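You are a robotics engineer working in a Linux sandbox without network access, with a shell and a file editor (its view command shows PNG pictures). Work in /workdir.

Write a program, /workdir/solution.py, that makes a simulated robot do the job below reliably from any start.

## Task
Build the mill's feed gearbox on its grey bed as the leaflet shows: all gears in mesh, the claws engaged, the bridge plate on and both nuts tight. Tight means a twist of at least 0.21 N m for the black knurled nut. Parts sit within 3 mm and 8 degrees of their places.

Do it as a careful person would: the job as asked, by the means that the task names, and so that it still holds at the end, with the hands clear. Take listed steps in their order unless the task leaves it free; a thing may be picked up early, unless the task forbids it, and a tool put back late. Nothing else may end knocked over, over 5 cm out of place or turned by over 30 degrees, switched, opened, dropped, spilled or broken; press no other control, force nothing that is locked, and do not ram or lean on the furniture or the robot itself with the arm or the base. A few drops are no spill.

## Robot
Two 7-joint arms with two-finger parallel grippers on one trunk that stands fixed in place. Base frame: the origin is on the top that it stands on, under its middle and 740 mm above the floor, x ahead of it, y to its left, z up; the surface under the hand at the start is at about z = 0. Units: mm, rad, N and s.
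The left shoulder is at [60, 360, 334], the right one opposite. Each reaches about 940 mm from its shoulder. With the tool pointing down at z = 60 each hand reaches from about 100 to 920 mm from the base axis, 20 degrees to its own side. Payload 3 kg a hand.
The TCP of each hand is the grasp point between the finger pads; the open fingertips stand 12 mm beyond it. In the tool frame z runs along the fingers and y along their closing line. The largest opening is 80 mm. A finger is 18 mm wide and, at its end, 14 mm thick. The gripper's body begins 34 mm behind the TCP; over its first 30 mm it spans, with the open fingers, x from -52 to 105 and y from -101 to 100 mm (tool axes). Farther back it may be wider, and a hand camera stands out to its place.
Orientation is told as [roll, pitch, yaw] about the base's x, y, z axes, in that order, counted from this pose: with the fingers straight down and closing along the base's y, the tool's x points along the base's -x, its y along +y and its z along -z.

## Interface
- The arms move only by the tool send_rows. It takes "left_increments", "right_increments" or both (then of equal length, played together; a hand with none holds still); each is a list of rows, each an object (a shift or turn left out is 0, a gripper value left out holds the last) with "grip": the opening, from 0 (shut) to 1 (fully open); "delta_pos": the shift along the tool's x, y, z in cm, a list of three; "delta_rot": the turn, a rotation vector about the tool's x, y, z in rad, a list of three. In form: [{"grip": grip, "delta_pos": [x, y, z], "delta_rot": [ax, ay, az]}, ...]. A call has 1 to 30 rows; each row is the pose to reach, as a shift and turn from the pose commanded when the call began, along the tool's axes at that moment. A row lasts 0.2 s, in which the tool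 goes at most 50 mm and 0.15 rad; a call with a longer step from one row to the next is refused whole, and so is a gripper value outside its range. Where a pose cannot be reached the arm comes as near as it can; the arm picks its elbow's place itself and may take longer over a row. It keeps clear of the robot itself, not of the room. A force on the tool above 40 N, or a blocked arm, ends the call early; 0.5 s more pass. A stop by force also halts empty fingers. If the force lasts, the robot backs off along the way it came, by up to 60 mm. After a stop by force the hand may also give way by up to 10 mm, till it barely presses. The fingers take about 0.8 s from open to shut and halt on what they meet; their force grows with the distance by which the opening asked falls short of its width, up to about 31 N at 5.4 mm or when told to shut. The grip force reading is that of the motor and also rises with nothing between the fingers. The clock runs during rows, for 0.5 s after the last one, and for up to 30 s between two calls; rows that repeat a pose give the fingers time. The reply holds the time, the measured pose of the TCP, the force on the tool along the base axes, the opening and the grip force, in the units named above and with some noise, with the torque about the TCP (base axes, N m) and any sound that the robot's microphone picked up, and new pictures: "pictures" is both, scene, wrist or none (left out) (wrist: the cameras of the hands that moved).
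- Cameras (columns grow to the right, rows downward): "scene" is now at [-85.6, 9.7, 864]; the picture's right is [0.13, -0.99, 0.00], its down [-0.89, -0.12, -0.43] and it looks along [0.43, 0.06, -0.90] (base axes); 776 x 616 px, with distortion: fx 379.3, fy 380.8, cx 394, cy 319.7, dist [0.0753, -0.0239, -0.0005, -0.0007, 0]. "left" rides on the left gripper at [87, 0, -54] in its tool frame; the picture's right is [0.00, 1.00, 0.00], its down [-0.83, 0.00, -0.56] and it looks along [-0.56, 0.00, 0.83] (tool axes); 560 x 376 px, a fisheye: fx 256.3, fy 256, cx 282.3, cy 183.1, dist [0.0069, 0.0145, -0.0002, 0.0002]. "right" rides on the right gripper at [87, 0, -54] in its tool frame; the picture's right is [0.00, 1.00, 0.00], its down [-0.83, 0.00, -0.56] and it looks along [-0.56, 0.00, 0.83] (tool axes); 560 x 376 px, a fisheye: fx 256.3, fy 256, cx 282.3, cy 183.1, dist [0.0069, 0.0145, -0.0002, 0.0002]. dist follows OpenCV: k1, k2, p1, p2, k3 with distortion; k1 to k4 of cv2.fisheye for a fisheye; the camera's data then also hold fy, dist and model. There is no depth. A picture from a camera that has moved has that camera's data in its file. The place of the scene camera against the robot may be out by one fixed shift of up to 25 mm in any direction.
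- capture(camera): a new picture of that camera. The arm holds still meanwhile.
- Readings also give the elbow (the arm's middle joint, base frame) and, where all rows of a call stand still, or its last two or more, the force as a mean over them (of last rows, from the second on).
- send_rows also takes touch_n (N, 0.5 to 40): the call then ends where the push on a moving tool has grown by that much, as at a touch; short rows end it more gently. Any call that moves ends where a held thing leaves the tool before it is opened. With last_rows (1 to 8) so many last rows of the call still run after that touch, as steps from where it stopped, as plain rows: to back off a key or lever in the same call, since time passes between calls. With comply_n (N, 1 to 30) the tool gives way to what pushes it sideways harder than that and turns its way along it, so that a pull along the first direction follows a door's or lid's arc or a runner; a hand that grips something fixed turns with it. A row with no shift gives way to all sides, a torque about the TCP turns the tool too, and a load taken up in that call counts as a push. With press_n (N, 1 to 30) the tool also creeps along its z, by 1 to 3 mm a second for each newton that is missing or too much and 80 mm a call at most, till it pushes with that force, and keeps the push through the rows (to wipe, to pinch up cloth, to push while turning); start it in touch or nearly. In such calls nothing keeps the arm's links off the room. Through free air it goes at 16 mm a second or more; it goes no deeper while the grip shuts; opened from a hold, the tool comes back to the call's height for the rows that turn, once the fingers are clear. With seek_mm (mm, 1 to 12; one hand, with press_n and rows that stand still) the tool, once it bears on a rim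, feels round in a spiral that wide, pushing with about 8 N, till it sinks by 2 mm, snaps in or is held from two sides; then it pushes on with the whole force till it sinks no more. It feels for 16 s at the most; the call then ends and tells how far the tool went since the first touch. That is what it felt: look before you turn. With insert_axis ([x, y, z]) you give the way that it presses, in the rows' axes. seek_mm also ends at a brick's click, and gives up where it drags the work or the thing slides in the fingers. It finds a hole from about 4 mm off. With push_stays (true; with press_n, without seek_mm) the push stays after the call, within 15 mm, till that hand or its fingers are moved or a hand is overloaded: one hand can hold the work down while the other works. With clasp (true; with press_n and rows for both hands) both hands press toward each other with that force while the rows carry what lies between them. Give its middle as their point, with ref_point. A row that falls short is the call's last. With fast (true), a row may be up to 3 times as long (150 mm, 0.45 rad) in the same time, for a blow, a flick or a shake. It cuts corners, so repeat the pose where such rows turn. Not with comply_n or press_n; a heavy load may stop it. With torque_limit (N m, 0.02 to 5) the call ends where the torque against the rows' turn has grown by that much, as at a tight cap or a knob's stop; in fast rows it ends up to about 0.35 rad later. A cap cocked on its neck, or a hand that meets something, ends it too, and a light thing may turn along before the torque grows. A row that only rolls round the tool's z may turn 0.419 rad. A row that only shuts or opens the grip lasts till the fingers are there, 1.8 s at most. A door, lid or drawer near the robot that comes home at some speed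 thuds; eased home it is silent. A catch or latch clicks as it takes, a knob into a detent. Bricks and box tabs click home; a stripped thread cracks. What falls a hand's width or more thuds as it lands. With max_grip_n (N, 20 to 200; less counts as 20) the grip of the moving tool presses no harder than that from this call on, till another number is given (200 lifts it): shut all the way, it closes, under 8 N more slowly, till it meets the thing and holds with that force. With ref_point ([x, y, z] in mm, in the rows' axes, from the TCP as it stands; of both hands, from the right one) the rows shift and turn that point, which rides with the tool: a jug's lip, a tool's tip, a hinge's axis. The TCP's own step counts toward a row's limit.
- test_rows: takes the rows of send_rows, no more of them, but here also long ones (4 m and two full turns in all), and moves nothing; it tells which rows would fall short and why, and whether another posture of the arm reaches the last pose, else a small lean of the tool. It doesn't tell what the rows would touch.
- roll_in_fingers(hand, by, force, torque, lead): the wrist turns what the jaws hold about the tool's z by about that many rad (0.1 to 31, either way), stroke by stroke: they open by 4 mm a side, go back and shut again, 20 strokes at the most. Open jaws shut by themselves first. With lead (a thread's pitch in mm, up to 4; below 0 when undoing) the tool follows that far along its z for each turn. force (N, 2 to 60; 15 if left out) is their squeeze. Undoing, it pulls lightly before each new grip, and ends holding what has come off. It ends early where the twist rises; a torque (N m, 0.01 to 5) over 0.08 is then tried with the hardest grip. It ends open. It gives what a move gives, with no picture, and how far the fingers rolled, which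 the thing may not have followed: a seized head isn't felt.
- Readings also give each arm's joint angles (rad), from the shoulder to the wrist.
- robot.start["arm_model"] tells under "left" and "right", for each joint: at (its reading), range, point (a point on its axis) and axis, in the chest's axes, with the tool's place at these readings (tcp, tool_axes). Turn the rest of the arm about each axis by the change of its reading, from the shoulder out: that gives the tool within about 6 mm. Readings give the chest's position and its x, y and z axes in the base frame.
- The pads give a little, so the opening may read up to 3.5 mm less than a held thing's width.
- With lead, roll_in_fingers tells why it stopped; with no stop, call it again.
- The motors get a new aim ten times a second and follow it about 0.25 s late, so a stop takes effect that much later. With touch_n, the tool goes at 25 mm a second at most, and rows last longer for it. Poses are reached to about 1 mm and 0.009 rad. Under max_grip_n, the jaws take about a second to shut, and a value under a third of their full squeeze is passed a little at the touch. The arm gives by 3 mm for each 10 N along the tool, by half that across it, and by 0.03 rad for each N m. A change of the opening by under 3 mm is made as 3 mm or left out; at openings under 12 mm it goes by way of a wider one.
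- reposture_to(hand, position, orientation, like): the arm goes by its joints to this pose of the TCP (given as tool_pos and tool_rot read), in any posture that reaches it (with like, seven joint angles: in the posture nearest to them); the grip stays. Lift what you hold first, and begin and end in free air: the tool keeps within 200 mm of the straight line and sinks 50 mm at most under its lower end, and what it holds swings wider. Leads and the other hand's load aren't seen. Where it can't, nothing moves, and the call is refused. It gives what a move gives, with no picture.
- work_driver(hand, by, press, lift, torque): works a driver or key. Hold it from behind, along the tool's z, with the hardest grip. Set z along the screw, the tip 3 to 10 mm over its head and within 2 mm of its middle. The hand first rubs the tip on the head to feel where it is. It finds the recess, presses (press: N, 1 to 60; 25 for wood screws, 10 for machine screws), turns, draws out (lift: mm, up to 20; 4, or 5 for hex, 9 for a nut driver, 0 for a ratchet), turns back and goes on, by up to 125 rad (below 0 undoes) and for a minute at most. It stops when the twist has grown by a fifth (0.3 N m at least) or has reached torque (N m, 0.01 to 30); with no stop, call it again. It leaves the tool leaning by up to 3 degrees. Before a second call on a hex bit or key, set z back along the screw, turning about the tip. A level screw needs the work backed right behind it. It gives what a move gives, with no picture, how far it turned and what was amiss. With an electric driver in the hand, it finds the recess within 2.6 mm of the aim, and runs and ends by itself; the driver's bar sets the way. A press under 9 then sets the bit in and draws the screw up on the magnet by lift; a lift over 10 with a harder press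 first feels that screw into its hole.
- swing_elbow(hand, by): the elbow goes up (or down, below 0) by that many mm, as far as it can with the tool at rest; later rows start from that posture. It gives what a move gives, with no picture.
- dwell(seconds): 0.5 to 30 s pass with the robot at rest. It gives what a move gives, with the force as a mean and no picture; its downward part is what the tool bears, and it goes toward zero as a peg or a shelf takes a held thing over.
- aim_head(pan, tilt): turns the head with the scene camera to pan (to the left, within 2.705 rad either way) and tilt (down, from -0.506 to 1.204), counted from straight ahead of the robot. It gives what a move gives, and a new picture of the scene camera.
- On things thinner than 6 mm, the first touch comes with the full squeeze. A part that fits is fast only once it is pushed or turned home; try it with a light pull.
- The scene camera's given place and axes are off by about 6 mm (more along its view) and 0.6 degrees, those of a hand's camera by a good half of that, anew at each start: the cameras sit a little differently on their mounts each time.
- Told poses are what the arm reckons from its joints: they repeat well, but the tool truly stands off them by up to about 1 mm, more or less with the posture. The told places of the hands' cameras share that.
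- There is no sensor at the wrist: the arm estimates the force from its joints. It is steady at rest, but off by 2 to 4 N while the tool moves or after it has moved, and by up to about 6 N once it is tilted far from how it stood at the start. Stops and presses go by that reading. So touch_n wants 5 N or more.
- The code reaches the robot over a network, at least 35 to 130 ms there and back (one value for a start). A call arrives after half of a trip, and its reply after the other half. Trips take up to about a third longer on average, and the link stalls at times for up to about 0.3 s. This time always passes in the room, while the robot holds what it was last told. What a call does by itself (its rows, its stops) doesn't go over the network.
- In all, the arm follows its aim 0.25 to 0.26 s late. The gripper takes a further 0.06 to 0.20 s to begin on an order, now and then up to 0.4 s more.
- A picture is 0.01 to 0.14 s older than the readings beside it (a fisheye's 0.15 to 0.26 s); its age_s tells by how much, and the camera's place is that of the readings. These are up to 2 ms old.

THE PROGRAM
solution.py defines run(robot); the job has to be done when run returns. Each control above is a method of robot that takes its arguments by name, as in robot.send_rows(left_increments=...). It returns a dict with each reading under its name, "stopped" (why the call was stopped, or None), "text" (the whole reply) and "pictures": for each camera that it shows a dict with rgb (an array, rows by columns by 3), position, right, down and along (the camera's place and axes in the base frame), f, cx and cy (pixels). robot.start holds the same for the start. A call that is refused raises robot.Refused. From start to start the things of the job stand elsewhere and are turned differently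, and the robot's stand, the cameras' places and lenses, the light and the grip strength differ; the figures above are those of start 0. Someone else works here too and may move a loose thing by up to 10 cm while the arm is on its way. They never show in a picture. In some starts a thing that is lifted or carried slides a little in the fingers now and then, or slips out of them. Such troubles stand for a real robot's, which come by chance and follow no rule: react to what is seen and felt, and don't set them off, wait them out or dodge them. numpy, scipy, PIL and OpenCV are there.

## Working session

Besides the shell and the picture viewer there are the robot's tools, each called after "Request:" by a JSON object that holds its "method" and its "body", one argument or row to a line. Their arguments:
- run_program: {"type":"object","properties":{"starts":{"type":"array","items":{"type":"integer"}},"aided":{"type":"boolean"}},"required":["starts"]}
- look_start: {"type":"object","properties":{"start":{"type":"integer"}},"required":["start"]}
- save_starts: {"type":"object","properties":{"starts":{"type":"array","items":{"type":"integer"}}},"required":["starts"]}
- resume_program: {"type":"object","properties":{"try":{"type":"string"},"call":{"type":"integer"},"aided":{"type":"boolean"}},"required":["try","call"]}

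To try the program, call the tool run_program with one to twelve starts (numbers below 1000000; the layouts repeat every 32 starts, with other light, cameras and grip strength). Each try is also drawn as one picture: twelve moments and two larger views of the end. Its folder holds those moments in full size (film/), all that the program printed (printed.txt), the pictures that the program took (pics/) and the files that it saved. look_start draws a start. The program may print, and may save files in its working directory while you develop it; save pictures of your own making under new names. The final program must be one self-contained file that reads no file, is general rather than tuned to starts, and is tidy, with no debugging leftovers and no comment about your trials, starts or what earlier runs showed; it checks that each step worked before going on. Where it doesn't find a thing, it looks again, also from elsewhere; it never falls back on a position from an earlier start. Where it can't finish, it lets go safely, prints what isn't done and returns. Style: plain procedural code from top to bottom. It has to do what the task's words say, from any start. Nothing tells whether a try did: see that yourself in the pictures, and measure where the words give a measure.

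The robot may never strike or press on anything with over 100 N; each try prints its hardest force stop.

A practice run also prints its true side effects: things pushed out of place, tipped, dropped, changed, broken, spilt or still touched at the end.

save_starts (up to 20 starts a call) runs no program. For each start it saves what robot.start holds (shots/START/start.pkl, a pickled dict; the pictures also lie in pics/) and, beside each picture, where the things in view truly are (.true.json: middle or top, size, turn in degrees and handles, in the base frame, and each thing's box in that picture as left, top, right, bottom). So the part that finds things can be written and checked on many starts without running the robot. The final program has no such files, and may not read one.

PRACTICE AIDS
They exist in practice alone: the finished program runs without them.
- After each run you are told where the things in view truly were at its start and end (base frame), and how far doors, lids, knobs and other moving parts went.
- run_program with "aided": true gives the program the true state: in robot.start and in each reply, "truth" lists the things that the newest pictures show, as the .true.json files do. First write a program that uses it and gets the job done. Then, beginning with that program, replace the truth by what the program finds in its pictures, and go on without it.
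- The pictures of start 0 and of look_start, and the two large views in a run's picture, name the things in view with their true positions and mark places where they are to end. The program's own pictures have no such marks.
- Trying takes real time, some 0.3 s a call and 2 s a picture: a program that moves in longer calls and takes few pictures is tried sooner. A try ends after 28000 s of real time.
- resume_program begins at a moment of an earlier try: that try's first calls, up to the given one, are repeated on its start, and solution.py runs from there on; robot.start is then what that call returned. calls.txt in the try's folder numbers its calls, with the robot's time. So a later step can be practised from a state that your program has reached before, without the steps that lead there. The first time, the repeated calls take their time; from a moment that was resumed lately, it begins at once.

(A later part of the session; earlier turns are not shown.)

Request:
{"method": "run_program", "body": {
  "starts": [33,34,53,44],
  "aided": true
}}

```text
start 33: the program ran to its end; ended at 796 s after 556 calls; force stops 0; side effects: none; picture: runs/019_start33/film.png
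truly, at the start (base frame, mm): steel axle middle [168.0, 245.0, 44.0], turned -91.0 degrees; flanged bush middle [425.0, 330.0, 24.0], turned -86.0 degrees; steel axle middle [168.0, 205.0, 44.0], turned -91.0 degrees; flanged bush middle [184.0, -18.0, 24.0], turned 21.0 degrees; steel axle middle [167.0, 165.0, 44.0], turned -91.0 degrees; flanged bush middle [359.0, 268.0, 24.0], turned -124.0 degrees; black gear middle [455.0, 34.0, 21.0], turned -45.0 degrees; steel gear middle [404.0, -373.0, 12.0], turned 1.0 degrees; brass gear middle [110.0, -229.0, 12.0], turned -170.0 degrees; short spacer middle [220.0, -228.0, 12.0], turned -126.0 degrees; cream gear middle [473.0, -262.0, 9.0], turned -100.0 degrees; blue pillar middle [434.0, -51.0, 24.0], turned 43.0 degrees; blue pillar middle [253.0, 154.0, 24.0], turned 173.0 degrees; bridge plate middle [354.0, -166.0, 5.0], turned -85.0 degrees; black knurled nut middle [179.0, 65.0, 9.0], turned 70.0 degrees; black knurled nut middle [453.0, 154.0, 9.0], turned -61.0 degrees
truly, at the end (base frame, mm): steel axle middle [267.0, -95.0, 43.0], turned 0.0 degrees; flanged bush middle [267.0, 10.0, 44.0], turned -138.0 degrees; steel axle middle [267.0, -43.0, 43.0], turned -78.0 degrees; flanged bush middle [267.0, -95.0, 44.0], turned -73.0 degrees; steel axle middle [267.0, 10.0, 43.0], turned -90.0 degrees; flanged bush middle [267.0, -43.0, 44.0], turned -166.0 degrees; black gear middle [266.0, 11.0, 45.0], turned 9.0 degrees; steel gear middle [268.0, -43.0, 36.0], turned 16.0 degrees; brass gear middle [267.0, -43.0, 54.0], turned 122.0 degrees; cream gear middle [267.0, -94.0, 56.0], turned -41.0 degrees; blue pillar middle [253.0, 96.0, 20.0], turned 25.0 degrees; blue pillar middle [30.0, 136.0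, 11.0], turned 113.0 degrees; bridge plate middle [354.0, -166.0, 5.0], turned -85.0 degrees; black knurled nut middle [179.0, 65.0, 9.0], turned 70.0 degrees; black knurled nut middle [453.0, 154.0, 9.0], turned -61.0 degrees; graduated dial middle [252.0, -500.0, 10.0], turned -90.0 degrees
score 0.73 truth 8.9
   grip brass gear left width 24.0 [ 1.5  -0.12  0.  ]
   SLID brass gear [-8.19 -0.02  0.18] tilt 0 -0.20658277555777452 width 0.0
   down [ 0.04 -0.71 78.6 ] stopped in row 7 ( [0.2, 0.0, 1.1]
   down [-0.57  0.71 65.4 ] stopped in row 11  [-1.3, 0.5, 0.8]
   down [ 0.27  0.29 65.8 ] stopped in row 4 ( [-0.6, 2.4, 1.1]
   down [ 0.38  0.45 65.4 ] stopped in row 4 ( [0.6, 2.5, 2.0]
   down [-0.08  0.02 65.7 ] stopped in row 4 ( [0.7, 1.3, 1.5]
   down [-0.13 -0.47 66.1 ] stopped in row 4 ( [-0.8, 1.0, 1.7]
   down [ 0.09 -0.05 65.7 ] stopped in row 4 ( [1.0, 1.0, 0.5]
   down [ 0.22  0.55 65.6 ] stopped in row 4 ( [0.3, 2.1, 0.6]
   truth [([267.0, -43.0, 54.0], [42.0, 66.0], 0)]
cream gear -52.5 right 0.0 [ 472.   -262.18] cost 0.4 14 t 657.3
   fit cream gear [ 471.8  -262.68    0.  ] moved [-0.2 -0.5  0. ] score 0.64 truth 1.4
   grip cream gear right width 26.4 [-0.3  -0.12  0.3 ]
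   down [-0.21 -0.21 46.8 ] stopped in row 21  [-0.1, 0.7, 1.2]
   truth [([267.0, -95.0, 56.0], [47.0, 66.0], 0)]
pillar 107.5 left 0.0 [434.   -52.18] cost 0.2 24 t 690.5
   fit pillar [434.   -50.38   0.  ] moved [0.  1.8 0. ] score 0.86 truth 0.6
   grip pillar left width 19.8 [-0.1   0.08 -0.2 ]
   down [ 0.54 -0.02 88.8 ] stopped in row 5 ( [-1.3, 1.7, 2.8]
   down [-0.85 -0.02 88.7 ] stopped in row 3 ( [-1.3, 1.5, 1.1]
   down [ 0.42 -0.2  88.7 ] stopped in row 3 ( [-1.4, 1.4, 2.1]
   down [ 0.23 -0.12 88.6 ] stopped in row 3 ( [-1.8, 0.0, 0.8]
   down [-0.44 -0.22 88.6 ] stopped in row 4 ( [-0.3, 0.9, 1.5]
   down [ 0.15  0.66 88.7 ] stopped in row 3 ( [-0.2, -0.7, 3.5]
   down [-0.09 -0.44 88.5 ] stopped in row 4 ( [-0.5, 0.4, 1.7]
   down [ 0.19  0.36 88.6 ] stopped in row 4 ( [-0.7, 2.1, 2.0]
   truth []
pillar -107.5 right 0.0 [252.   153.82] cost 2.5 10 t 741.3
   fit pillar [253.   153.52   0.  ] moved [ 1.  -0.3  0. ] score 0.87 truth 0.5
   grip pillar right width 20.4 [ 0.6  -0.22 -0.1 ]
   down [-0.27  0.2  86.4 ] stopped in row 6 ( [-0.1, 0.2, -0.7]
   down [ 0.53 -0.   86.5 ] stopped in row 4 ( [-0.3, -0.3, -0.1]
   down [-0.37 -0.22 86.1 ] stopped in row 4 ( [-0.6, 0.8, 0.0]
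   down [ 0.04 -0.55 86.  ] stopped in row 3 ( [-0.4, 1.2, 0.4]
   down [ 0.04  0.58 85.8 ] stopped in row 4 ( [0.4, 1.2, 0.5]
   down [-0.04 -0.2  86.  ] stopped in row 4 ( [-0.4, 0.7, 0.4]
   down [ 0.72  0.62 86.  ] stopped in row 4 ( [-0.1, 1.3, 0.7]
   down [-0.49 -0.48 85.9 ] stopped in row 4 ( [0.0, 1.9, 0.8]
   truth []
Not done: no way to take the plate

start 34: the program ran to its end; ended at 371 s after 323 calls; force stops 0; side effects: fg bush2 is still touched; picture: runs/019_start34/film.png
truly, at the start (base frame, mm): steel axle middle [354.0, 318.0, 44.0], turned -92.0 degrees; flanged bush middle [440.0, 203.0, 24.0], turned 65.0 degrees; steel axle middle [353.0, 278.0, 44.0], turned -92.0 degrees; flanged bush middle [499.0, 366.0, 24.0], turned -110.0 degrees; steel axle middle [351.0, 238.0, 44.0], turned -92.0 degrees; flanged bush middle [85.0, 93.0, 24.0], turned -113.0 degrees; black gear middle [206.0, -276.0, 21.0], turned 156.0 degrees; steel gear middle [43.0, -199.0, 12.0], turned 62.0 degrees; brass gear middle [317.0, -244.0, 12.0], turned 35.0 degrees; short spacer middle [382.0, -329.0, 12.0], turned -17.0 degrees; cream gear middle [118.0, 24.0, 9.0], turned 95.0 degrees; blue pillar middle [519.0, 263.0, 24.0], turned 81.0 degrees; blue pillar middle [231.0, 358.0, 24.0], turned 17.0 degrees; bridge plate middle [419.0, -54.0, 5.0], turned -73.0 degrees; black knurled nut middle [330.0, 8.0, 9.0], turned 102.0 degrees; black knurled nut middle [406.0, -250.0, 9.0], turned 153.0 degrees
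truly, at the end (base frame, mm): steel axle middle [267.0, -45.0, 43.0], turned -92.0 degrees; flanged bush middle [267.0, 7.0, 44.0], turned 20.0 degrees; steel axle middle [267.0, 7.0, 43.0], turned -106.0 degrees; flanged bush middle [267.0, 60.0, 44.0], turned -155.0 degrees; steel axle middle [267.0, 60.0, 43.0], turned -106.0 degrees; flanged bush middle [221.0, 89.0, 177.0], turned -118.0 degrees; black gear middle [206.0, -276.0, 21.0], turned 156.0 degrees; steel gear middle [43.0, -199.0, 12.0], turned 62.0 degrees; brass gear middle [317.0, -244.0, 12.0], turned 35.0 degrees; short spacer middle [382.0, -329.0, 12.0], turned -17.0 degrees; cream gear middle [118.0, 24.0, 9.0], turned 95.0 degrees; blue pillar middle [231.0, 358.0, 24.0], turned 17.0 degrees; bridge plate middle [419.0, -54.0, 5.0], turned -73.0 degrees; black knurled nut middle [330.0, 8.0, 9.0], turned 102.0 degrees; black knurled nut middle [406.0, -250.0, 9.0], turned 153.0 degrees; axle stand middle [352.0, 277.0, 10.0], turned -92.0 degrees
y there; nothing moved
   refused left [246.12  51.84 240.  ] it found no way there; nothing moved
   refused left [450.   327.26 195.  ] it found no way there; nothing moved
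   refused left [246.12  51.84 240.  ] it found no way there; nothing moved
   refused left [450.   327.26 195.  ] it found no way there; nothing moved
   refused left [246.12  51.84 240.  ] it found no way there; nothing moved
   refused left [450.   327.26 195.  ] it found no way there; nothing moved
   refused left [246.12  51.84 240.  ] it found no way there; nothing moved
   refused left [450.   327.26 195.  ] it found no way there; nothing moved
   refused left [246.12  51.84 240.  ] it found no way there; nothing moved
   refused left [450.   327.26 195.  ] it found no way there; nothing moved
   refused left [246.12  51.84 240.  ] it found no way there; nothing moved
   refused left [450.   327.26 195.  ] it found no way there; nothing moved
   refused left [246.12  51.84 240.  ] it found no way there; nothing moved
   refused left [450.   327.26 195.  ] it found no way there; nothing moved
   refused left [246.12  51.84 240.  ] it found no way there; nothing moved
   refused left [450.   327.26 195.  ] it found no way there; nothing moved
   refused left [246.12  51.84 240.  ] it found no way there; nothing moved
   refused left [470.   347.26 195.  ] it found no way there; nothing moved
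   refused left [246.12  51.84 240.  ] it found no way there; nothing moved
   refused left [470.   347.26 195.  ] it found no way there; nothing moved
   refused left [246.12  51.84 240.  ] it found no way there; nothing moved
   refused left [470.   347.26 195.  ] it found no way there; nothing moved
   refused left [246.12  51.84 240.  ] it found no way there; nothing moved
   refused left [470.   347.26 195.  ] it found no way there; nothing moved
   refused left [246.12  51.84 240.  ] it found no way there; nothing moved
   refused left [470.   347.26 195.  ] it found no way there; nothing moved
   refused left [246.12  51.84 240.  ] it found no way there; nothing moved
   refused left [470.   347.26 195.  ] it found no way there; nothing moved
   refused left [246.12  51.84 240.  ] it found no way there; nothing moved
   refused left [470.   347.26 195.  ] it found no way there; nothing moved
   refused left [246.12  51.84 240.  ] it found no way there; nothing moved
   refused left [470.   347.26 195.  ] it found no way there; nothing moved
Not done: no free place to put the bush down

start 53: the program ran to its end; ended at 447 s after 421 calls; force stops 0; side effects: none; picture: runs/019_start53/film.png
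truly, at the start (base frame, mm): steel axle middle [246.0, 811.0, 44.0], turned -87.0 degrees; flanged bush middle [161.0, 703.0, 24.0], turned 12.0 degrees; steel axle middle [249.0, 771.0, 44.0], turned -87.0 degrees; flanged bush middle [127.0, 630.0, 24.0], turned -63.0 degrees; steel axle middle [251.0, 731.0, 44.0], turned -87.0 degrees; flanged bush middle [330.0, 738.0, 24.0], turned -64.0 degrees; steel gear middle [189.0, 290.0, 12.0], turned 164.0 degrees; brass gear middle [103.0, 468.0, 12.0], turned 163.0 degrees; short spacer middle [355.0, 197.0, 12.0], turned -129.0 degrees; cream gear middle [468.0, 521.0, 9.0], turned -89.0 degrees; blue pillar middle [475.0, 594.0, 24.0], turned -55.0 degrees; blue pillar middle [43.0, 745.0, 24.0], turned -152.0 degrees; bridge plate middle [362.0, 540.0, 5.0], turned -103.0 degrees; black knurled nut middle [209.0, 607.0, 9.0], turned 53.0 degrees; black knurled nut middle [403.0, 745.0, 9.0], turned 58.0 degrees; handwheel leaflet middle [631.0, -130.0, 133.0], turned -90.0 degrees
truly, at the end (base frame, mm): steel axle middle [431.0, 418.0, 38.0], turned -179.0 degrees; steel gear middle [189.0, 290.0, 12.0], turned 164.0 degrees; short spacer middle [355.0, 197.0, 12.0], turned -129.0 degrees; cream gear middle [468.0, 521.0, 9.0], turned -89.0 degrees; blue pillar middle [475.0, 594.0, 24.0], turned -55.0 degrees; blue pillar middle [43.0, 745.0, 24.0], turned -152.0 degrees; bridge plate middle [362.0, 540.0, 5.0], turned -103.0 degrees; gearbox leaflet middle [632.0, 573.0, 133.0], turned -89.0 degrees; red handwheel middle [402.0, 60.0, 34.0], turned -90.0 degrees; graduated dial middle [252.0, 100.0, 10.0], turned -90.0 degrees; axle stand middle [248.0, 770.0, 10.0], turned -87.0 degrees
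h 9.2 [-0.3   0.03 -0.1 ]
   refused left [266.94 505.69 195.  ] it found no way there; nothing moved
   refused left [354.3  567.23 240.  ] it found no way there; nothing moved
   refused left [266.94 505.69 195.  ] it found no way there; nothing moved
   refused left [354.3  567.23 240.  ] it found no way there; nothing moved
   refused left [266.94 505.69 195.  ] it found no way there; nothing moved
   refused left [354.3  567.23 240.  ] it found no way there; nothing moved
   refused left [266.94 505.69 195.  ] it found no way there; nothing moved
   refused left [354.3  567.23 240.  ] it found no way there; nothing moved
   refused left [266.94 505.69 195.  ] it found no way there; nothing moved
   refused left [266.94 505.69 195.  ] it found no way there; nothing moved
   refused left [354.3  567.23 240.  ] it found no way there; nothing moved
   refused left [266.94 505.69 195.  ] it found no way there; nothing moved
   refused left [354.3  567.23 240.  ] it found no way there; nothing moved
   refused left [266.94 505.69 195.  ] it found no way there; nothing moved
   down [ 0.04  0.72 -0.2 ] stopped in row 25  [1.1, 0.4, 1.1]
axle -52.5 left 0.0 [430.04 418.91] cost 4.2 24 t 415.3
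   fit axle [430.04 418.81   0.  ] moved [ 0.  -0.1  0. ] score 0.62 truth 1.1
   grip axle left width 9.2 [-0.44 -0.01 -0.1 ]
   refused left [266.94 505.69 195.  ] it found no way there; nothing moved
   refused left [354.3  567.23 240.  ] it found no way there; nothing moved
   refused left [266.94 505.69 195.  ] it found no way there; nothing moved
   refused left [354.3  567.23 240.  ] it found no way there; nothing moved
   refused left [266.94 505.69 195.  ] it found no way there; nothing moved
   refused left [354.3  567.23 240.  ] it found no way there; nothing moved
   refused left [266.94 505.69 195.  ] it found no way there; nothing moved
   refused left [354.3  567.23 240.  ] it found no way there; nothing moved
   refused left [266.94 505.69 195.  ] it found no way there; nothing moved
   refused left [266.94 505.69 195.  ] it found no way there; nothing moved
   refused left [354.3  567.23 240.  ] it found no way there; nothing moved
   refused left [266.94 505.69 195.  ] it found no way there; nothing moved
   refused left [354.3  567.23 240.  ] it found no way there; nothing moved
   refused left [266.94 505.69 195.  ] it found no way there; nothing moved
   down [1.33 0.37 0.1 ] stopped in row 24  [0.4, 0.3, -1.2]
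Not done: the axle could not be set in

start 44: the program ran to its end; ended at 967 s after 818 calls; force stops 0; side effects: none; picture: runs/019_start44/film.png
truly, at the start (base frame, mm): steel axle middle [263.0, 579.0, 44.0], turned -104.0 degrees; flanged bush middle [94.0, 543.0, 24.0], turned -107.0 degrees; steel axle middle [253.0, 540.0, 44.0], turned -104.0 degrees; flanged bush middle [458.0, 340.0, 24.0], turned 85.0 degrees; steel axle middle [244.0, 501.0, 44.0], turned -104.0 degrees; flanged bush middle [348.0, 641.0, 24.0], turned 150.0 degrees; black gear middle [397.0, -76.0, 21.0], turned -34.0 degrees; steel gear middle [276.0, 10.0, 12.0], turned 14.0 degrees; brass gear middle [44.0, 106.0, 12.0], turned 71.0 degrees; short spacer middle [184.0, 289.0, 12.0], turned 140.0 degrees; cream gear middle [388.0, 18.0, 9.0], turned 17.0 degrees; blue pillar middle [215.0, 377.0, 24.0], turned 112.0 degrees; blue pillar middle [341.0, 460.0, 24.0], turned 9.0 degrees; bridge plate middle [392.0, 287.0, 5.0], turned 91.0 degrees; black knurled nut middle [432.0, 484.0, 9.0], turned -70.0 degrees; black knurled nut middle [177.0, 59.0, 9.0], turned 3.0 degrees
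truly, at the end (base frame, mm): steel axle middle [356.0, 561.0, 5.0], turned -148.0 degrees; flanged bush middle [435.0, 580.0, 10.0], turned 65.0 degrees; black gear middle [410.0, 618.0, 21.0], turned 75.0 degrees; cream gear middle [388.0, 18.0, 9.0], turned 17.0 degrees; blue pillar middle [341.0, 460.0, 24.0], turned 9.0 degrees; bridge plate middle [392.0, 287.0, 5.0], turned 91.0 degrees; black knurled nut middle [432.0, 484.0, 9.0], turned -70.0 degrees; axle stand middle [253.0, 540.0, 10.0], turned -104.0 degrees; brass thumb nut middle [437.0, 935.0, 9.0], turned 90.0 degrees; brass thumb nut middle [367.0, 935.0, 9.0], turned 90.0 degrees; handwheel leaflet middle [631.0, -430.0, 133.0], turned -90.0 degrees; thick washer middle [302.0, 928.0, 3.0], turned -90.0 degrees; bridge clamp middle [237.0, 930.0, 10.0], turned -94.0 degrees; thick washer middle [302.0, 990.0, 3.0], turned -90.0 degrees; brass washer middle [402.0, -380.0, 3.0], turned -90.0 degrees; bridge clamp middle [237.0, 1015.0, 10.0], turned -85.0 degrees
ed
   refused left [409.97 275.6  240.  ] it found no way there; nothing moved
   refused left [266.93 310.09 195.  ] it found no way there; nothing moved
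   refused left [409.97 275.6  240.  ] it found no way there; nothing moved
   refused left [266.93 310.09 195.  ] it found no way there; nothing moved
   refused left [409.97 275.6  240.  ] it found no way there; nothing moved
   refused left [266.93 310.09 195.  ] it found no way there; nothing moved
   refused left [266.93 310.09 195.  ] it found no way there; nothing moved
   refused left [409.97 275.6  240.  ] it found no way there; nothing moved
   refused left [266.93 310.09 195.  ] it found no way there; nothing moved
   refused left [409.97 275.6  240.  ] it found no way there; nothing moved
   refused left [266.93 310.09 195.  ] it found no way there; nothing moved
   refused left [409.97 275.6  240.  ] it found no way there; nothing moved
   refused left [266.93 310.09 195.  ] it found no way there; nothing moved
   down [ 0.28 -0.11  5.2 ] stopped in row 19  [0.1, 0.4, 0.7]
black gear 52.5 left 0.0 [410.28 617.49] cost 4.6 24 t 931.5
   fit black gear [410.28 616.89   0.  ] moved [ 0.  -0.6  0. ] score 0.86 truth 1.1
   grip black gear left width 23.8 [ 0.22 -0.59  0.  ]
   refused left [409.97 275.6  240.  ] it found no way there; nothing moved
   refused left [266.93 310.09 195.  ] it found no way there; nothing moved
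   refused left [409.97 275.6  240.  ] it found no way there; nothing moved
   refused left [266.93 310.09 195.  ] it found no way there; nothing moved
   refused left [409.97 275.6  240.  ] it found no way there; nothing moved
   refused left [266.93 310.09 195.  ] it found no way there; nothing moved
   refused left [409.97 275.6  240.  ] it found no way there; nothing moved
   refused left [266.93 310.09 195.  ] it found no way there; nothing moved
   refused left [266.93 310.09 195.  ] it found no way there; nothing moved
   refused left [409.97 275.6  240.  ] it found no way there; nothing moved
   refused left [266.93 310.09 195.  ] it found no way there; nothing moved
   refused left [409.97 275.6  240.  ] it found no way there; nothing moved
   refused left [266.93 310.09 195.  ] it found no way there; nothing moved
   refused left [409.97 275.6  240.  ] it found no way there; nothing moved
   refused left [266.93 310.09 195.  ] it found no way there; nothing moved
   down [0.22 0.22 0.2 ] stopped in row 24  [0.1, 0.9, 1.5]
Not done: the black gear could not be set in
```

```bash
cd /workdir; ls; ls src tmp runs | head -120; cat build.py; wc -l src/*
```

```text
build.py
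lib0.py
mont.py
pics
runs
shots
solution.py
src
start0
svm.py
tmp
runs:
002_start1
004_start0
005_start0
006_start0
006_start21
007_start0
007_start1
007_start10
007_start11
007_start2
007_start3
007_start4
007_start5
007_start6
007_start7
007_start8
007_start9
008_start12
008_start13
008_start14
008_start15
008_start16
008_start17
008_start18
008_start19
008_start21
008_start26
008_start28
008_start30
009_start0
010_start32
010_start44
010_start53
011_start32
011_start44
011_start49
011_start53
012_start32
013_start32
014_start32
015_start32
016_start32
017_start32
018_start32
019_start33
019_start34
019_start44
019_start53

src:
a_head.py
b_arm.py
c_see.py
d_fit.py
e_survey.py
f_plan.py
g_steps.py
x_kin.py
x_vis.py
y_dbg.py
z_survey.py
z_t1.py
z_t2.py

tmp:
a.py
b_arm_numeric.py
ba.py
beds.py
det.py
fix0_left.npy
fix0_right.npy
geo.py
hm.py
ik.py
ik2.py
ik3.py
m.png
m2.png
stat.py
sv.py
import sys,glob,re
mode=sys.argv[1]
s=''.join(open(f).read() for f in sorted(glob.glob('/workdir/src/[a-h]_*.py')))
if mode=='final':
    s=''.join(l for l in s.splitlines(True) if '#DBG' not in l).rstrip()+'\n'
else:
    s=s.rstrip()+'\n\n\n'+open('/workdir/src/y_dbg.py').read()
    if mode!='dbg': s+=open(f'/workdir/src/z_{mode}.py').read()
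open('/workdir/solution.py','w').write(s)
compile(s,'solution.py','exec'); print(len(s.splitlines()),'lines')
  129 src/a_head.py
  156 src/b_arm.py
  119 src/c_see.py
   56 src/d_fit.py
  156 src/e_survey.py
  121 src/f_plan.py
  270 src/g_steps.py
   79 src/x_kin.py
   60 src/x_vis.py
   33 src/y_dbg.py
    9 src/z_survey.py
   40 src/z_t1.py
    7 src/z_t2.py
 1235 total
```

```bash
cd /workdir; cat src/a_head.py src/b_arm.py
```

```text
"""Builds the mill's feed gearbox on its bed. Lengths are in mm, angles in rad, forces in N."""
import cv2
import numpy as np
from scipy.optimize import least_squares
from scipy.spatial import KDTree
from scipy.spatial.transform import Rotation
import pickle, time  #DBG

UP = np.array([0., 0., 1.])
DOWNWARD = np.diag([-1., 1., -1.])      # the tool's axes at roll = pitch = yaw = 0
HANDS = ('right', 'left')
SIDE = {'right': 1, 'left': -1}
UPPER_ARM, ELBOW_CRANK, FOREARM, WRIST_CRANK, HAND_LENGTH = 316., 82.5, 384., 88., 206.7
MOUNT = np.array([87., 0., -54.]), np.array([[0., -.827, -.5622], [1., 0., 0.], [0., -.5622, .827]])
LEVEL = np.eye(3)[:2]
RING = np.array([(np.cos(angle), np.sin(angle), 0.) for angle in np.arange(36) * np.pi / 18])
ALL_YAWS = np.arange(24) * np.pi / 12
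TRAVEL_HEIGHT, FOLDED_HEIGHT = 195., 135.
FINGER_ROOM = 14.       # how much wider than a part the fingers come down
KIT_REACH = 440.        # the kit lies within this distance to either side of its bed

# The bed. Places on it are counted along its length from the middle, positive to the robot's left.
BED_SIZE, BED_TOP, HOLE_RADIUS = (265., 84.), 20., 5.2
AXLE_PLACES, AXLE_TOP = (52.5, 0., -52.5), 81.
STUD_PLACES, STUD_TOP = (107.5, -107.5), 90.
STAND_PLACES, STAND_FLOOR = (-40., 0., 40.), 6.
SLABS = {'bed': (BED_SIZE, BED_TOP), 'stand': ((128., 48.), 20.), 'plate': ((244., 30.), 10.)}      # size and top

# Colours as middle and spread of (log brightness, log red/green, log blue/green) against the mat.
COLOURS = {
    'mat': ((0., 0., 0.), (2., .07, .06)),
    'bed': ((.25, .17, .11), (.3, .06, .06)),
    'bright': ((.85, .19, .15), (.33, .06, .06)),
    'black': ((-.2, .17, .18), (.35, .07, .07)),
    'cream': ((.75, .25, 0.), (.35, .06, .07)),
    'brass': ((.3, .38, -.85), (.6, .14, .3)),
    'copper': ((-.1, .56, -.3), (.6, .17, .2)),
    'wood': ((.1, .46, -.28), (.35, .08, .1)),
    'blue': ((0., .03, .33), (.6, .1, .11)),
}

# The parts as they stand on the bench, heights from their foot.
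#   body: (radius, bottom, top) of its cylinders     rims: (radius, height) of its sharp upper edges
#   face: (inner radius, outer radius, height) of the coloured face by which it is known
#   grip: (width between the fingers, height of the TCP)
PARTS = {
    'stud': dict(body=[(5., 0., 70.)]),
    'axle': dict(body=[(5., 0., 76.)], rims=[(2.9, 76.)], flanks=(5., 25., 70.), grip=(10., 63.)),
    'bush': dict(body=[(12.4, 0., 4.), (7.9, 4., 47.)], rims=[(5.15, 47.), (7.9, 47.), (12.3, 4.)],
                 flanks=(7.9, 15., 45.), colour='copper', face=(4.5, 8., 47.), grip=(16., 42.)),
    'black gear': dict(body=[(20., 0., 12.), (12.2, 12., 42.)], rims=[(8.45, 41.7), (12.15, 41.7)],
                       flanks=(12.2, 24., 40.), colour='black', face=(8.5, 12.2, 42.), grip=(24.4, 39.), teeth=14),
    'steel gear': dict(body=[(37., 0., 12.), (13.6, 12., 23.)], rims=[(31.3, 12.), (13.6, 18.), (8.5, 17.5)],
                       flanks=(13.6, 12., 18.), colour='bright', face=(14., 32., 12.), grip=(27., 25.), teeth=28),
    'spacer': dict(body=[(12.3, 0., 22.5)], rims=[(8.5, 22.4), (12.3, 22.4)],
                   flanks=(12.3, 2., 21.), colour='bright', face=(8.5, 12.3, 22.5), grip=(24.6, 26.)),
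    'brass gear': dict(body=[(22., 0., 18.), (13.6, 18., 24.)], rims=[(8.6, 24.), (13.6, 24.), (16.3, 17.5)],
                       flanks=(13.6, 18., 24.), colour='brass', face=(9., 18., 20.), grip=(27., 30.5), teeth=16),
    'cream gear': dict(body=[(34.5, 0., 12.), (13.7, 12., 18.5)], rims=[(29., 12.), (13.7, 18.4), (8.3, 18.2)],
                       flanks=(13.7, 12., 18.), colour='cream', face=(9., 30., 12.), grip=(27., 25.), teeth=26),
    'pillar': dict(body=[(10.3, 0., 47.5)], rims=[(4.1, 47.5), (10.3, 47.5)],
                   flanks=(10.3, 3., 45.), colour='blue', face=(4., 10.3, 47.5), grip=(20.6, 42.)),
    'plate': dict(body=[(15., 0., 10.)], grip=(30., 13.5)),
    'nut': dict(body=[(14.6, 0., 17.)], rims=[(4.7, 17.), (14.4, 16.7)],
                flanks=(14.5, 2., 15.), colour='black', face=(5., 14.4, 17.), grip=(29.5, 14.5)),
}

# The leaflet's steps as (part, place on the bed, height of the part's foot when it is home).
STEPS = ([('axle', along, 5.) for along in AXLE_PLACES] + [('bush', along, 20.) for along in AXLE_PLACES] +
         [('black gear', 52.5, 24.), ('steel gear', 0., 24.), ('spacer', -52.5, 24.), ('brass gear', 0., 42.),
          ('cream gear', -52.5, 46.5)] + [('pillar', along, 20.) for along in STUD_PLACES] + [('plate', 0., 67.5)] +
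         [('nut', along, 77.5) for along in STUD_PLACES])

S = {}      # all that the program has learnt so far


class Stuck(Exception):
    """A step cannot be finished."""


class Dropped(Exception):
    """The part has left the fingers."""


# ---------------------------------------------------------------- geometry

def turn(axis, angle):
    x, y, z = axis
    k = np.array([[0., -z, y], [z, 0., -x], [-y, x, 0.]])
    return np.eye(3) + np.sin(angle) * k + (1 - np.cos(angle)) * k @ k


def turn_vector(matrix):
    return cv2.Rodrigues(matrix)[0].ravel()


def dot(a, b):
    return np.sum(a * b, -1, keepdims=True)


def wrap(angle, period=2 * np.pi):
    return (angle + period / 2) % period - period / 2


def heading(angle):
    return np.stack([np.cos(angle), np.sin(angle), np.zeros_like(angle)], -1)


def bearing(vector):
    return float(np.arctan2(vector[1], vector[0]))


def at_height(point, z):
    return np.array([point[0], point[1], z], float)


def apart(a, b):
    return float(np.hypot(a[0] - b[0], a[1] - b[1]))


def tool_axes(yaw, tilt=0.):
    """Fingers down; a tilt about the closing line lifts the camera's side of the hand."""
    return turn(UP, yaw) @ turn((0., 1., 0.), tilt) @ DOWNWARD


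def yaw_of(axes):
    return bearing(axes[:, 1]) - np.pi / 2


# ---------------------------------------------------------------- the arms

def call(name, **arguments):
    reply = getattr(S['robot'], name)(**arguments)
    if 'left_tool_pos' in reply:
        S['reading'] = reply
    return reply


def pose(hand):
    reading = S['reading']
    axes = Rotation.from_euler('xyz', reading[hand + '_tool_rot']).as_matrix() @ DOWNWARD
    return np.array(reading[hand + '_tool_pos']), axes


def opening(hand):
    return S['reading'][hand + '_gripper_width']


def shoulder(hand):
    return np.array(S['model'][hand]['point'][0]) + S['chest']


def around_shoulder(hand, inward, distance, z):
    """The point at that angle (toward the other arm) and distance from a shoulder, and its bearing."""
    angle = SIDE[hand] * inward
    return at_height(shoulder(hand) + distance * heading(angle), z), angle


def arm_solutions(hand, pos, axes):
    """Sets of joint angles for a pose, over the last joint's range and both ways of the wrist, and how good each is:
    the higher the elbow the better, and far below zero where a joint is out of range. The left arm mirrors the right."""
    mirror = np.array([1., SIDE[hand], 1.])
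    tool_x, tool_y, tool_z = (axes * np.outer(mirror, mirror)).T
    q7 = np.tile(np.arange(-3.3, 1.8, .1), 2)[:, None]
    crank = np.sin(q7) * tool_y - np.cos(q7) * tool_x
    wrist = (pos - shoulder(hand)) * mirror - HAND_LENGTH * tool_z - WRIST_CRANK * crank

    bends = np.linspace(3.1, .5, 60)
    along = FOREARM + UPPER_ARM * np.cos(bends) + ELBOW_CRANK * np.sin(bends)
    across = ELBOW_CRANK * (np.cos(bends) - 1) - UPPER_ARM * np.sin(bends)
    span = np.sqrt(dot(wrist, wrist))
    q4, along, across = (np.interp(span, np.hypot(along, across), table) for table in (bends, along, across))

    ratio = along / np.hypot(dot(wrist, crank), dot(wrist, tool_z))
    way = np.repeat([-1, 1], len(q7) // 2)[:, None]
    q6 = wrap(np.arctan2(dot(wrist, crank), dot(wrist, tool_z)) + way * np.arccos(np.minimum(ratio, 1)))
    forearm = np.cos(q6) * tool_z + np.sin(q6) * crank
    fore_x = (wrist - along * forearm) / across
    upper, upper_x = np.cos(q4) * forearm - np.sin(q4) * fore_x, np.sin(q4) * forearm + np.cos(q4) * fore_x
    wrist_x = np.sin(q6) * tool_z - np.cos(q6) * crank
    q5 = np.arctan2(dot(wrist_x, np.cross(forearm, fore_x)), dot(wrist_x, fore_x))
    lean = np.where(dot(upper * (1, 1, 0), wrist) < 0, -1, 1)
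    q1 = np.arctan2(lean * upper[:, 1:2], lean * upper[:, :1])
    q2 = lean * np.arccos(np.clip(upper[:, 2:], -1, 1))
    hinge = heading(q1[:, 0] + np.pi / 2)
    q3 = np.arctan2(dot(upper_x, hinge), dot(upper_x, np.cross(hinge, upper)))

    joints = np.hstack([q1, q2, q3, q4, q5, q6, q7])
    low, high = np.transpose(S['model'][hand]['range'])
    valid = ((joints > low + .035) & (joints < high - .035)).all(1) & (ratio[:, 0] < 1) & (q4[:, 0] > .62)
    merit = UPPER_ARM * upper[:, 2] + ELBOW_CRANK * upper_x[:, 2] - 30 * np.abs(np.sin(q5[:, 0]))
    return joints, np.where(valid, merit, -1e3)


def leant_out(hand, pos, axes):
    """These axes with the fingers leant away from the shoulder, which a folded wrist needs higher up."""
    return turn(heading(bearing(pos - shoulder(hand)) - np.pi / 2), .23) @ axes


def is_folded(joints):
    return abs(joints[4]) > 2.


def posture(hand, pos, axes, low):
    """Joint angles and tool axes at pos from which the tool can go straight down to the height low, or None.
    Close to the shoulder this takes the wrist folded back under the forearm."""
    for folded in (False, True):
        top_axes = leant_out(hand, pos, axes) if folded else axes
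        joints, merit = arm_solutions(hand, pos, top_axes)
        for z in np.linspace(low, FOLDED_HEIGHT if folded else pos[2], 4):
            merit = np.minimum(merit, arm_solutions(hand, at_height(pos, z), axes)[1])
        turned = np.abs(joints[:, 4])
        merit[turned < 2.3 if folded else turned > 1.] = -1e3
        merit -= 300 * np.maximum(turned - 2.55, 0)
        if merit.max() > 0 and not (folded and (low > FOLDED_HEIGHT or apart(pos, shoulder(hand)) < 210)):
            return joints[merit.argmax()], top_axes
    return None


def check_hold(hand):
    held = S['held']
    if held and held['hand'] == hand and ('left the tool' in (S['reading']['stopped'] or '') or opening(hand) < held['width'] - 5):
        raise Dropped


def jump(hand, pos, joints, axes):
    """Goes to a pose by the joints. Tells whether it got there."""
    try:
        reply = call('reposture_to', hand=hand, position=pos.tolist(), like=joints.tolist(),
                     orientation=Rotation.from_matrix(axes @ DOWNWARD).as_euler('xyz').tolist())
    except S['robot'].Refused as refusal:
        print('   refused', hand, pos, refusal)  #DBG
        return False
    arrived = not reply['stopped'] and np.linalg.norm(pose(hand)[0] - pos) < 5
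    S['aim'][hand] = (pos, axes) if arrived else pose(hand)
    check_hold(hand)
    if not arrived or np.abs(joints - reply[hand + '_joint angles']).max() > .5: print('   jump', hand, pos, pose(hand)[0], reply['stopped'], joints, reply[hand + '_joint angles'])  #DBG
    return arrived


def can_reach(hand, pos, axes):
    start, start_axes = S['aim'][hand]
    row = dict(delta_pos=(start_axes.T @ (pos - start) / 10).tolist(), delta_rot=turn_vector(start_axes.T @ axes).tolist())
    text = call('test_rows', **{hand + '_increments': [row]})['text']
    if 'fall short' in text: print('   test_rows', pos, text[25:130])  #DBG
    return 'fall short' not in text


def move(hand, pos=None, axes=None, width=None, step=40., rest=0, **options):
    """Goes straight to a pose in steps, sets the opening, and then holds still for some rows."""
    start, start_axes = S['aim'][hand]
    pos = start if pos is None else pos
    axes = start_axes if axes is None else axes
    shift, spin = start_axes.T @ (pos - start), turn_vector(start_axes.T @ axes)
    count = int(np.clip(np.ceil(max(np.linalg.norm(shift) / step, np.linalg.norm(spin) / .12)), 1, 30 - rest))
    shares = np.minimum(np.arange(1, count + rest + 1) / count, 1)
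    rows = [dict(delta_pos=(shift * share / 10).tolist(), delta_rot=(spin * share).tolist()) for share in shares]
    if width is not None:
        rows = [dict(row, grip=float(np.clip(width / 80, 0, 1))) for row in rows]
    reply = call('send_rows', **{hand + '_increments': rows}, **options)
    S['aim'][hand] = pose(hand) if reply['stopped'] or 'press_n' in options else (pos, axes)
    check_hold(hand)
    return reply


def set_opening(hand, width):
    move(hand, width=width, rest=3)
    return opening(hand)


def rise(hand, z):
    pos, axes = S['aim'][hand]
    if is_folded(S['reading'][hand + '_joint angles']) and pos[2] < FOLDED_HEIGHT + 5 < z:
        move(hand, at_height(pos, FOLDED_HEIGHT))
        axes = leant_out(hand, pos, axes)
    if pos[2] < z - 1:
        move(hand, at_height(pos, z), axes)


def look(hand):
    picture = move(hand, rest=1, pictures='wrist')['pictures'][hand]
    keep(hand, picture)  #DBG
    return make_view(hand, picture, *pose(hand))
```

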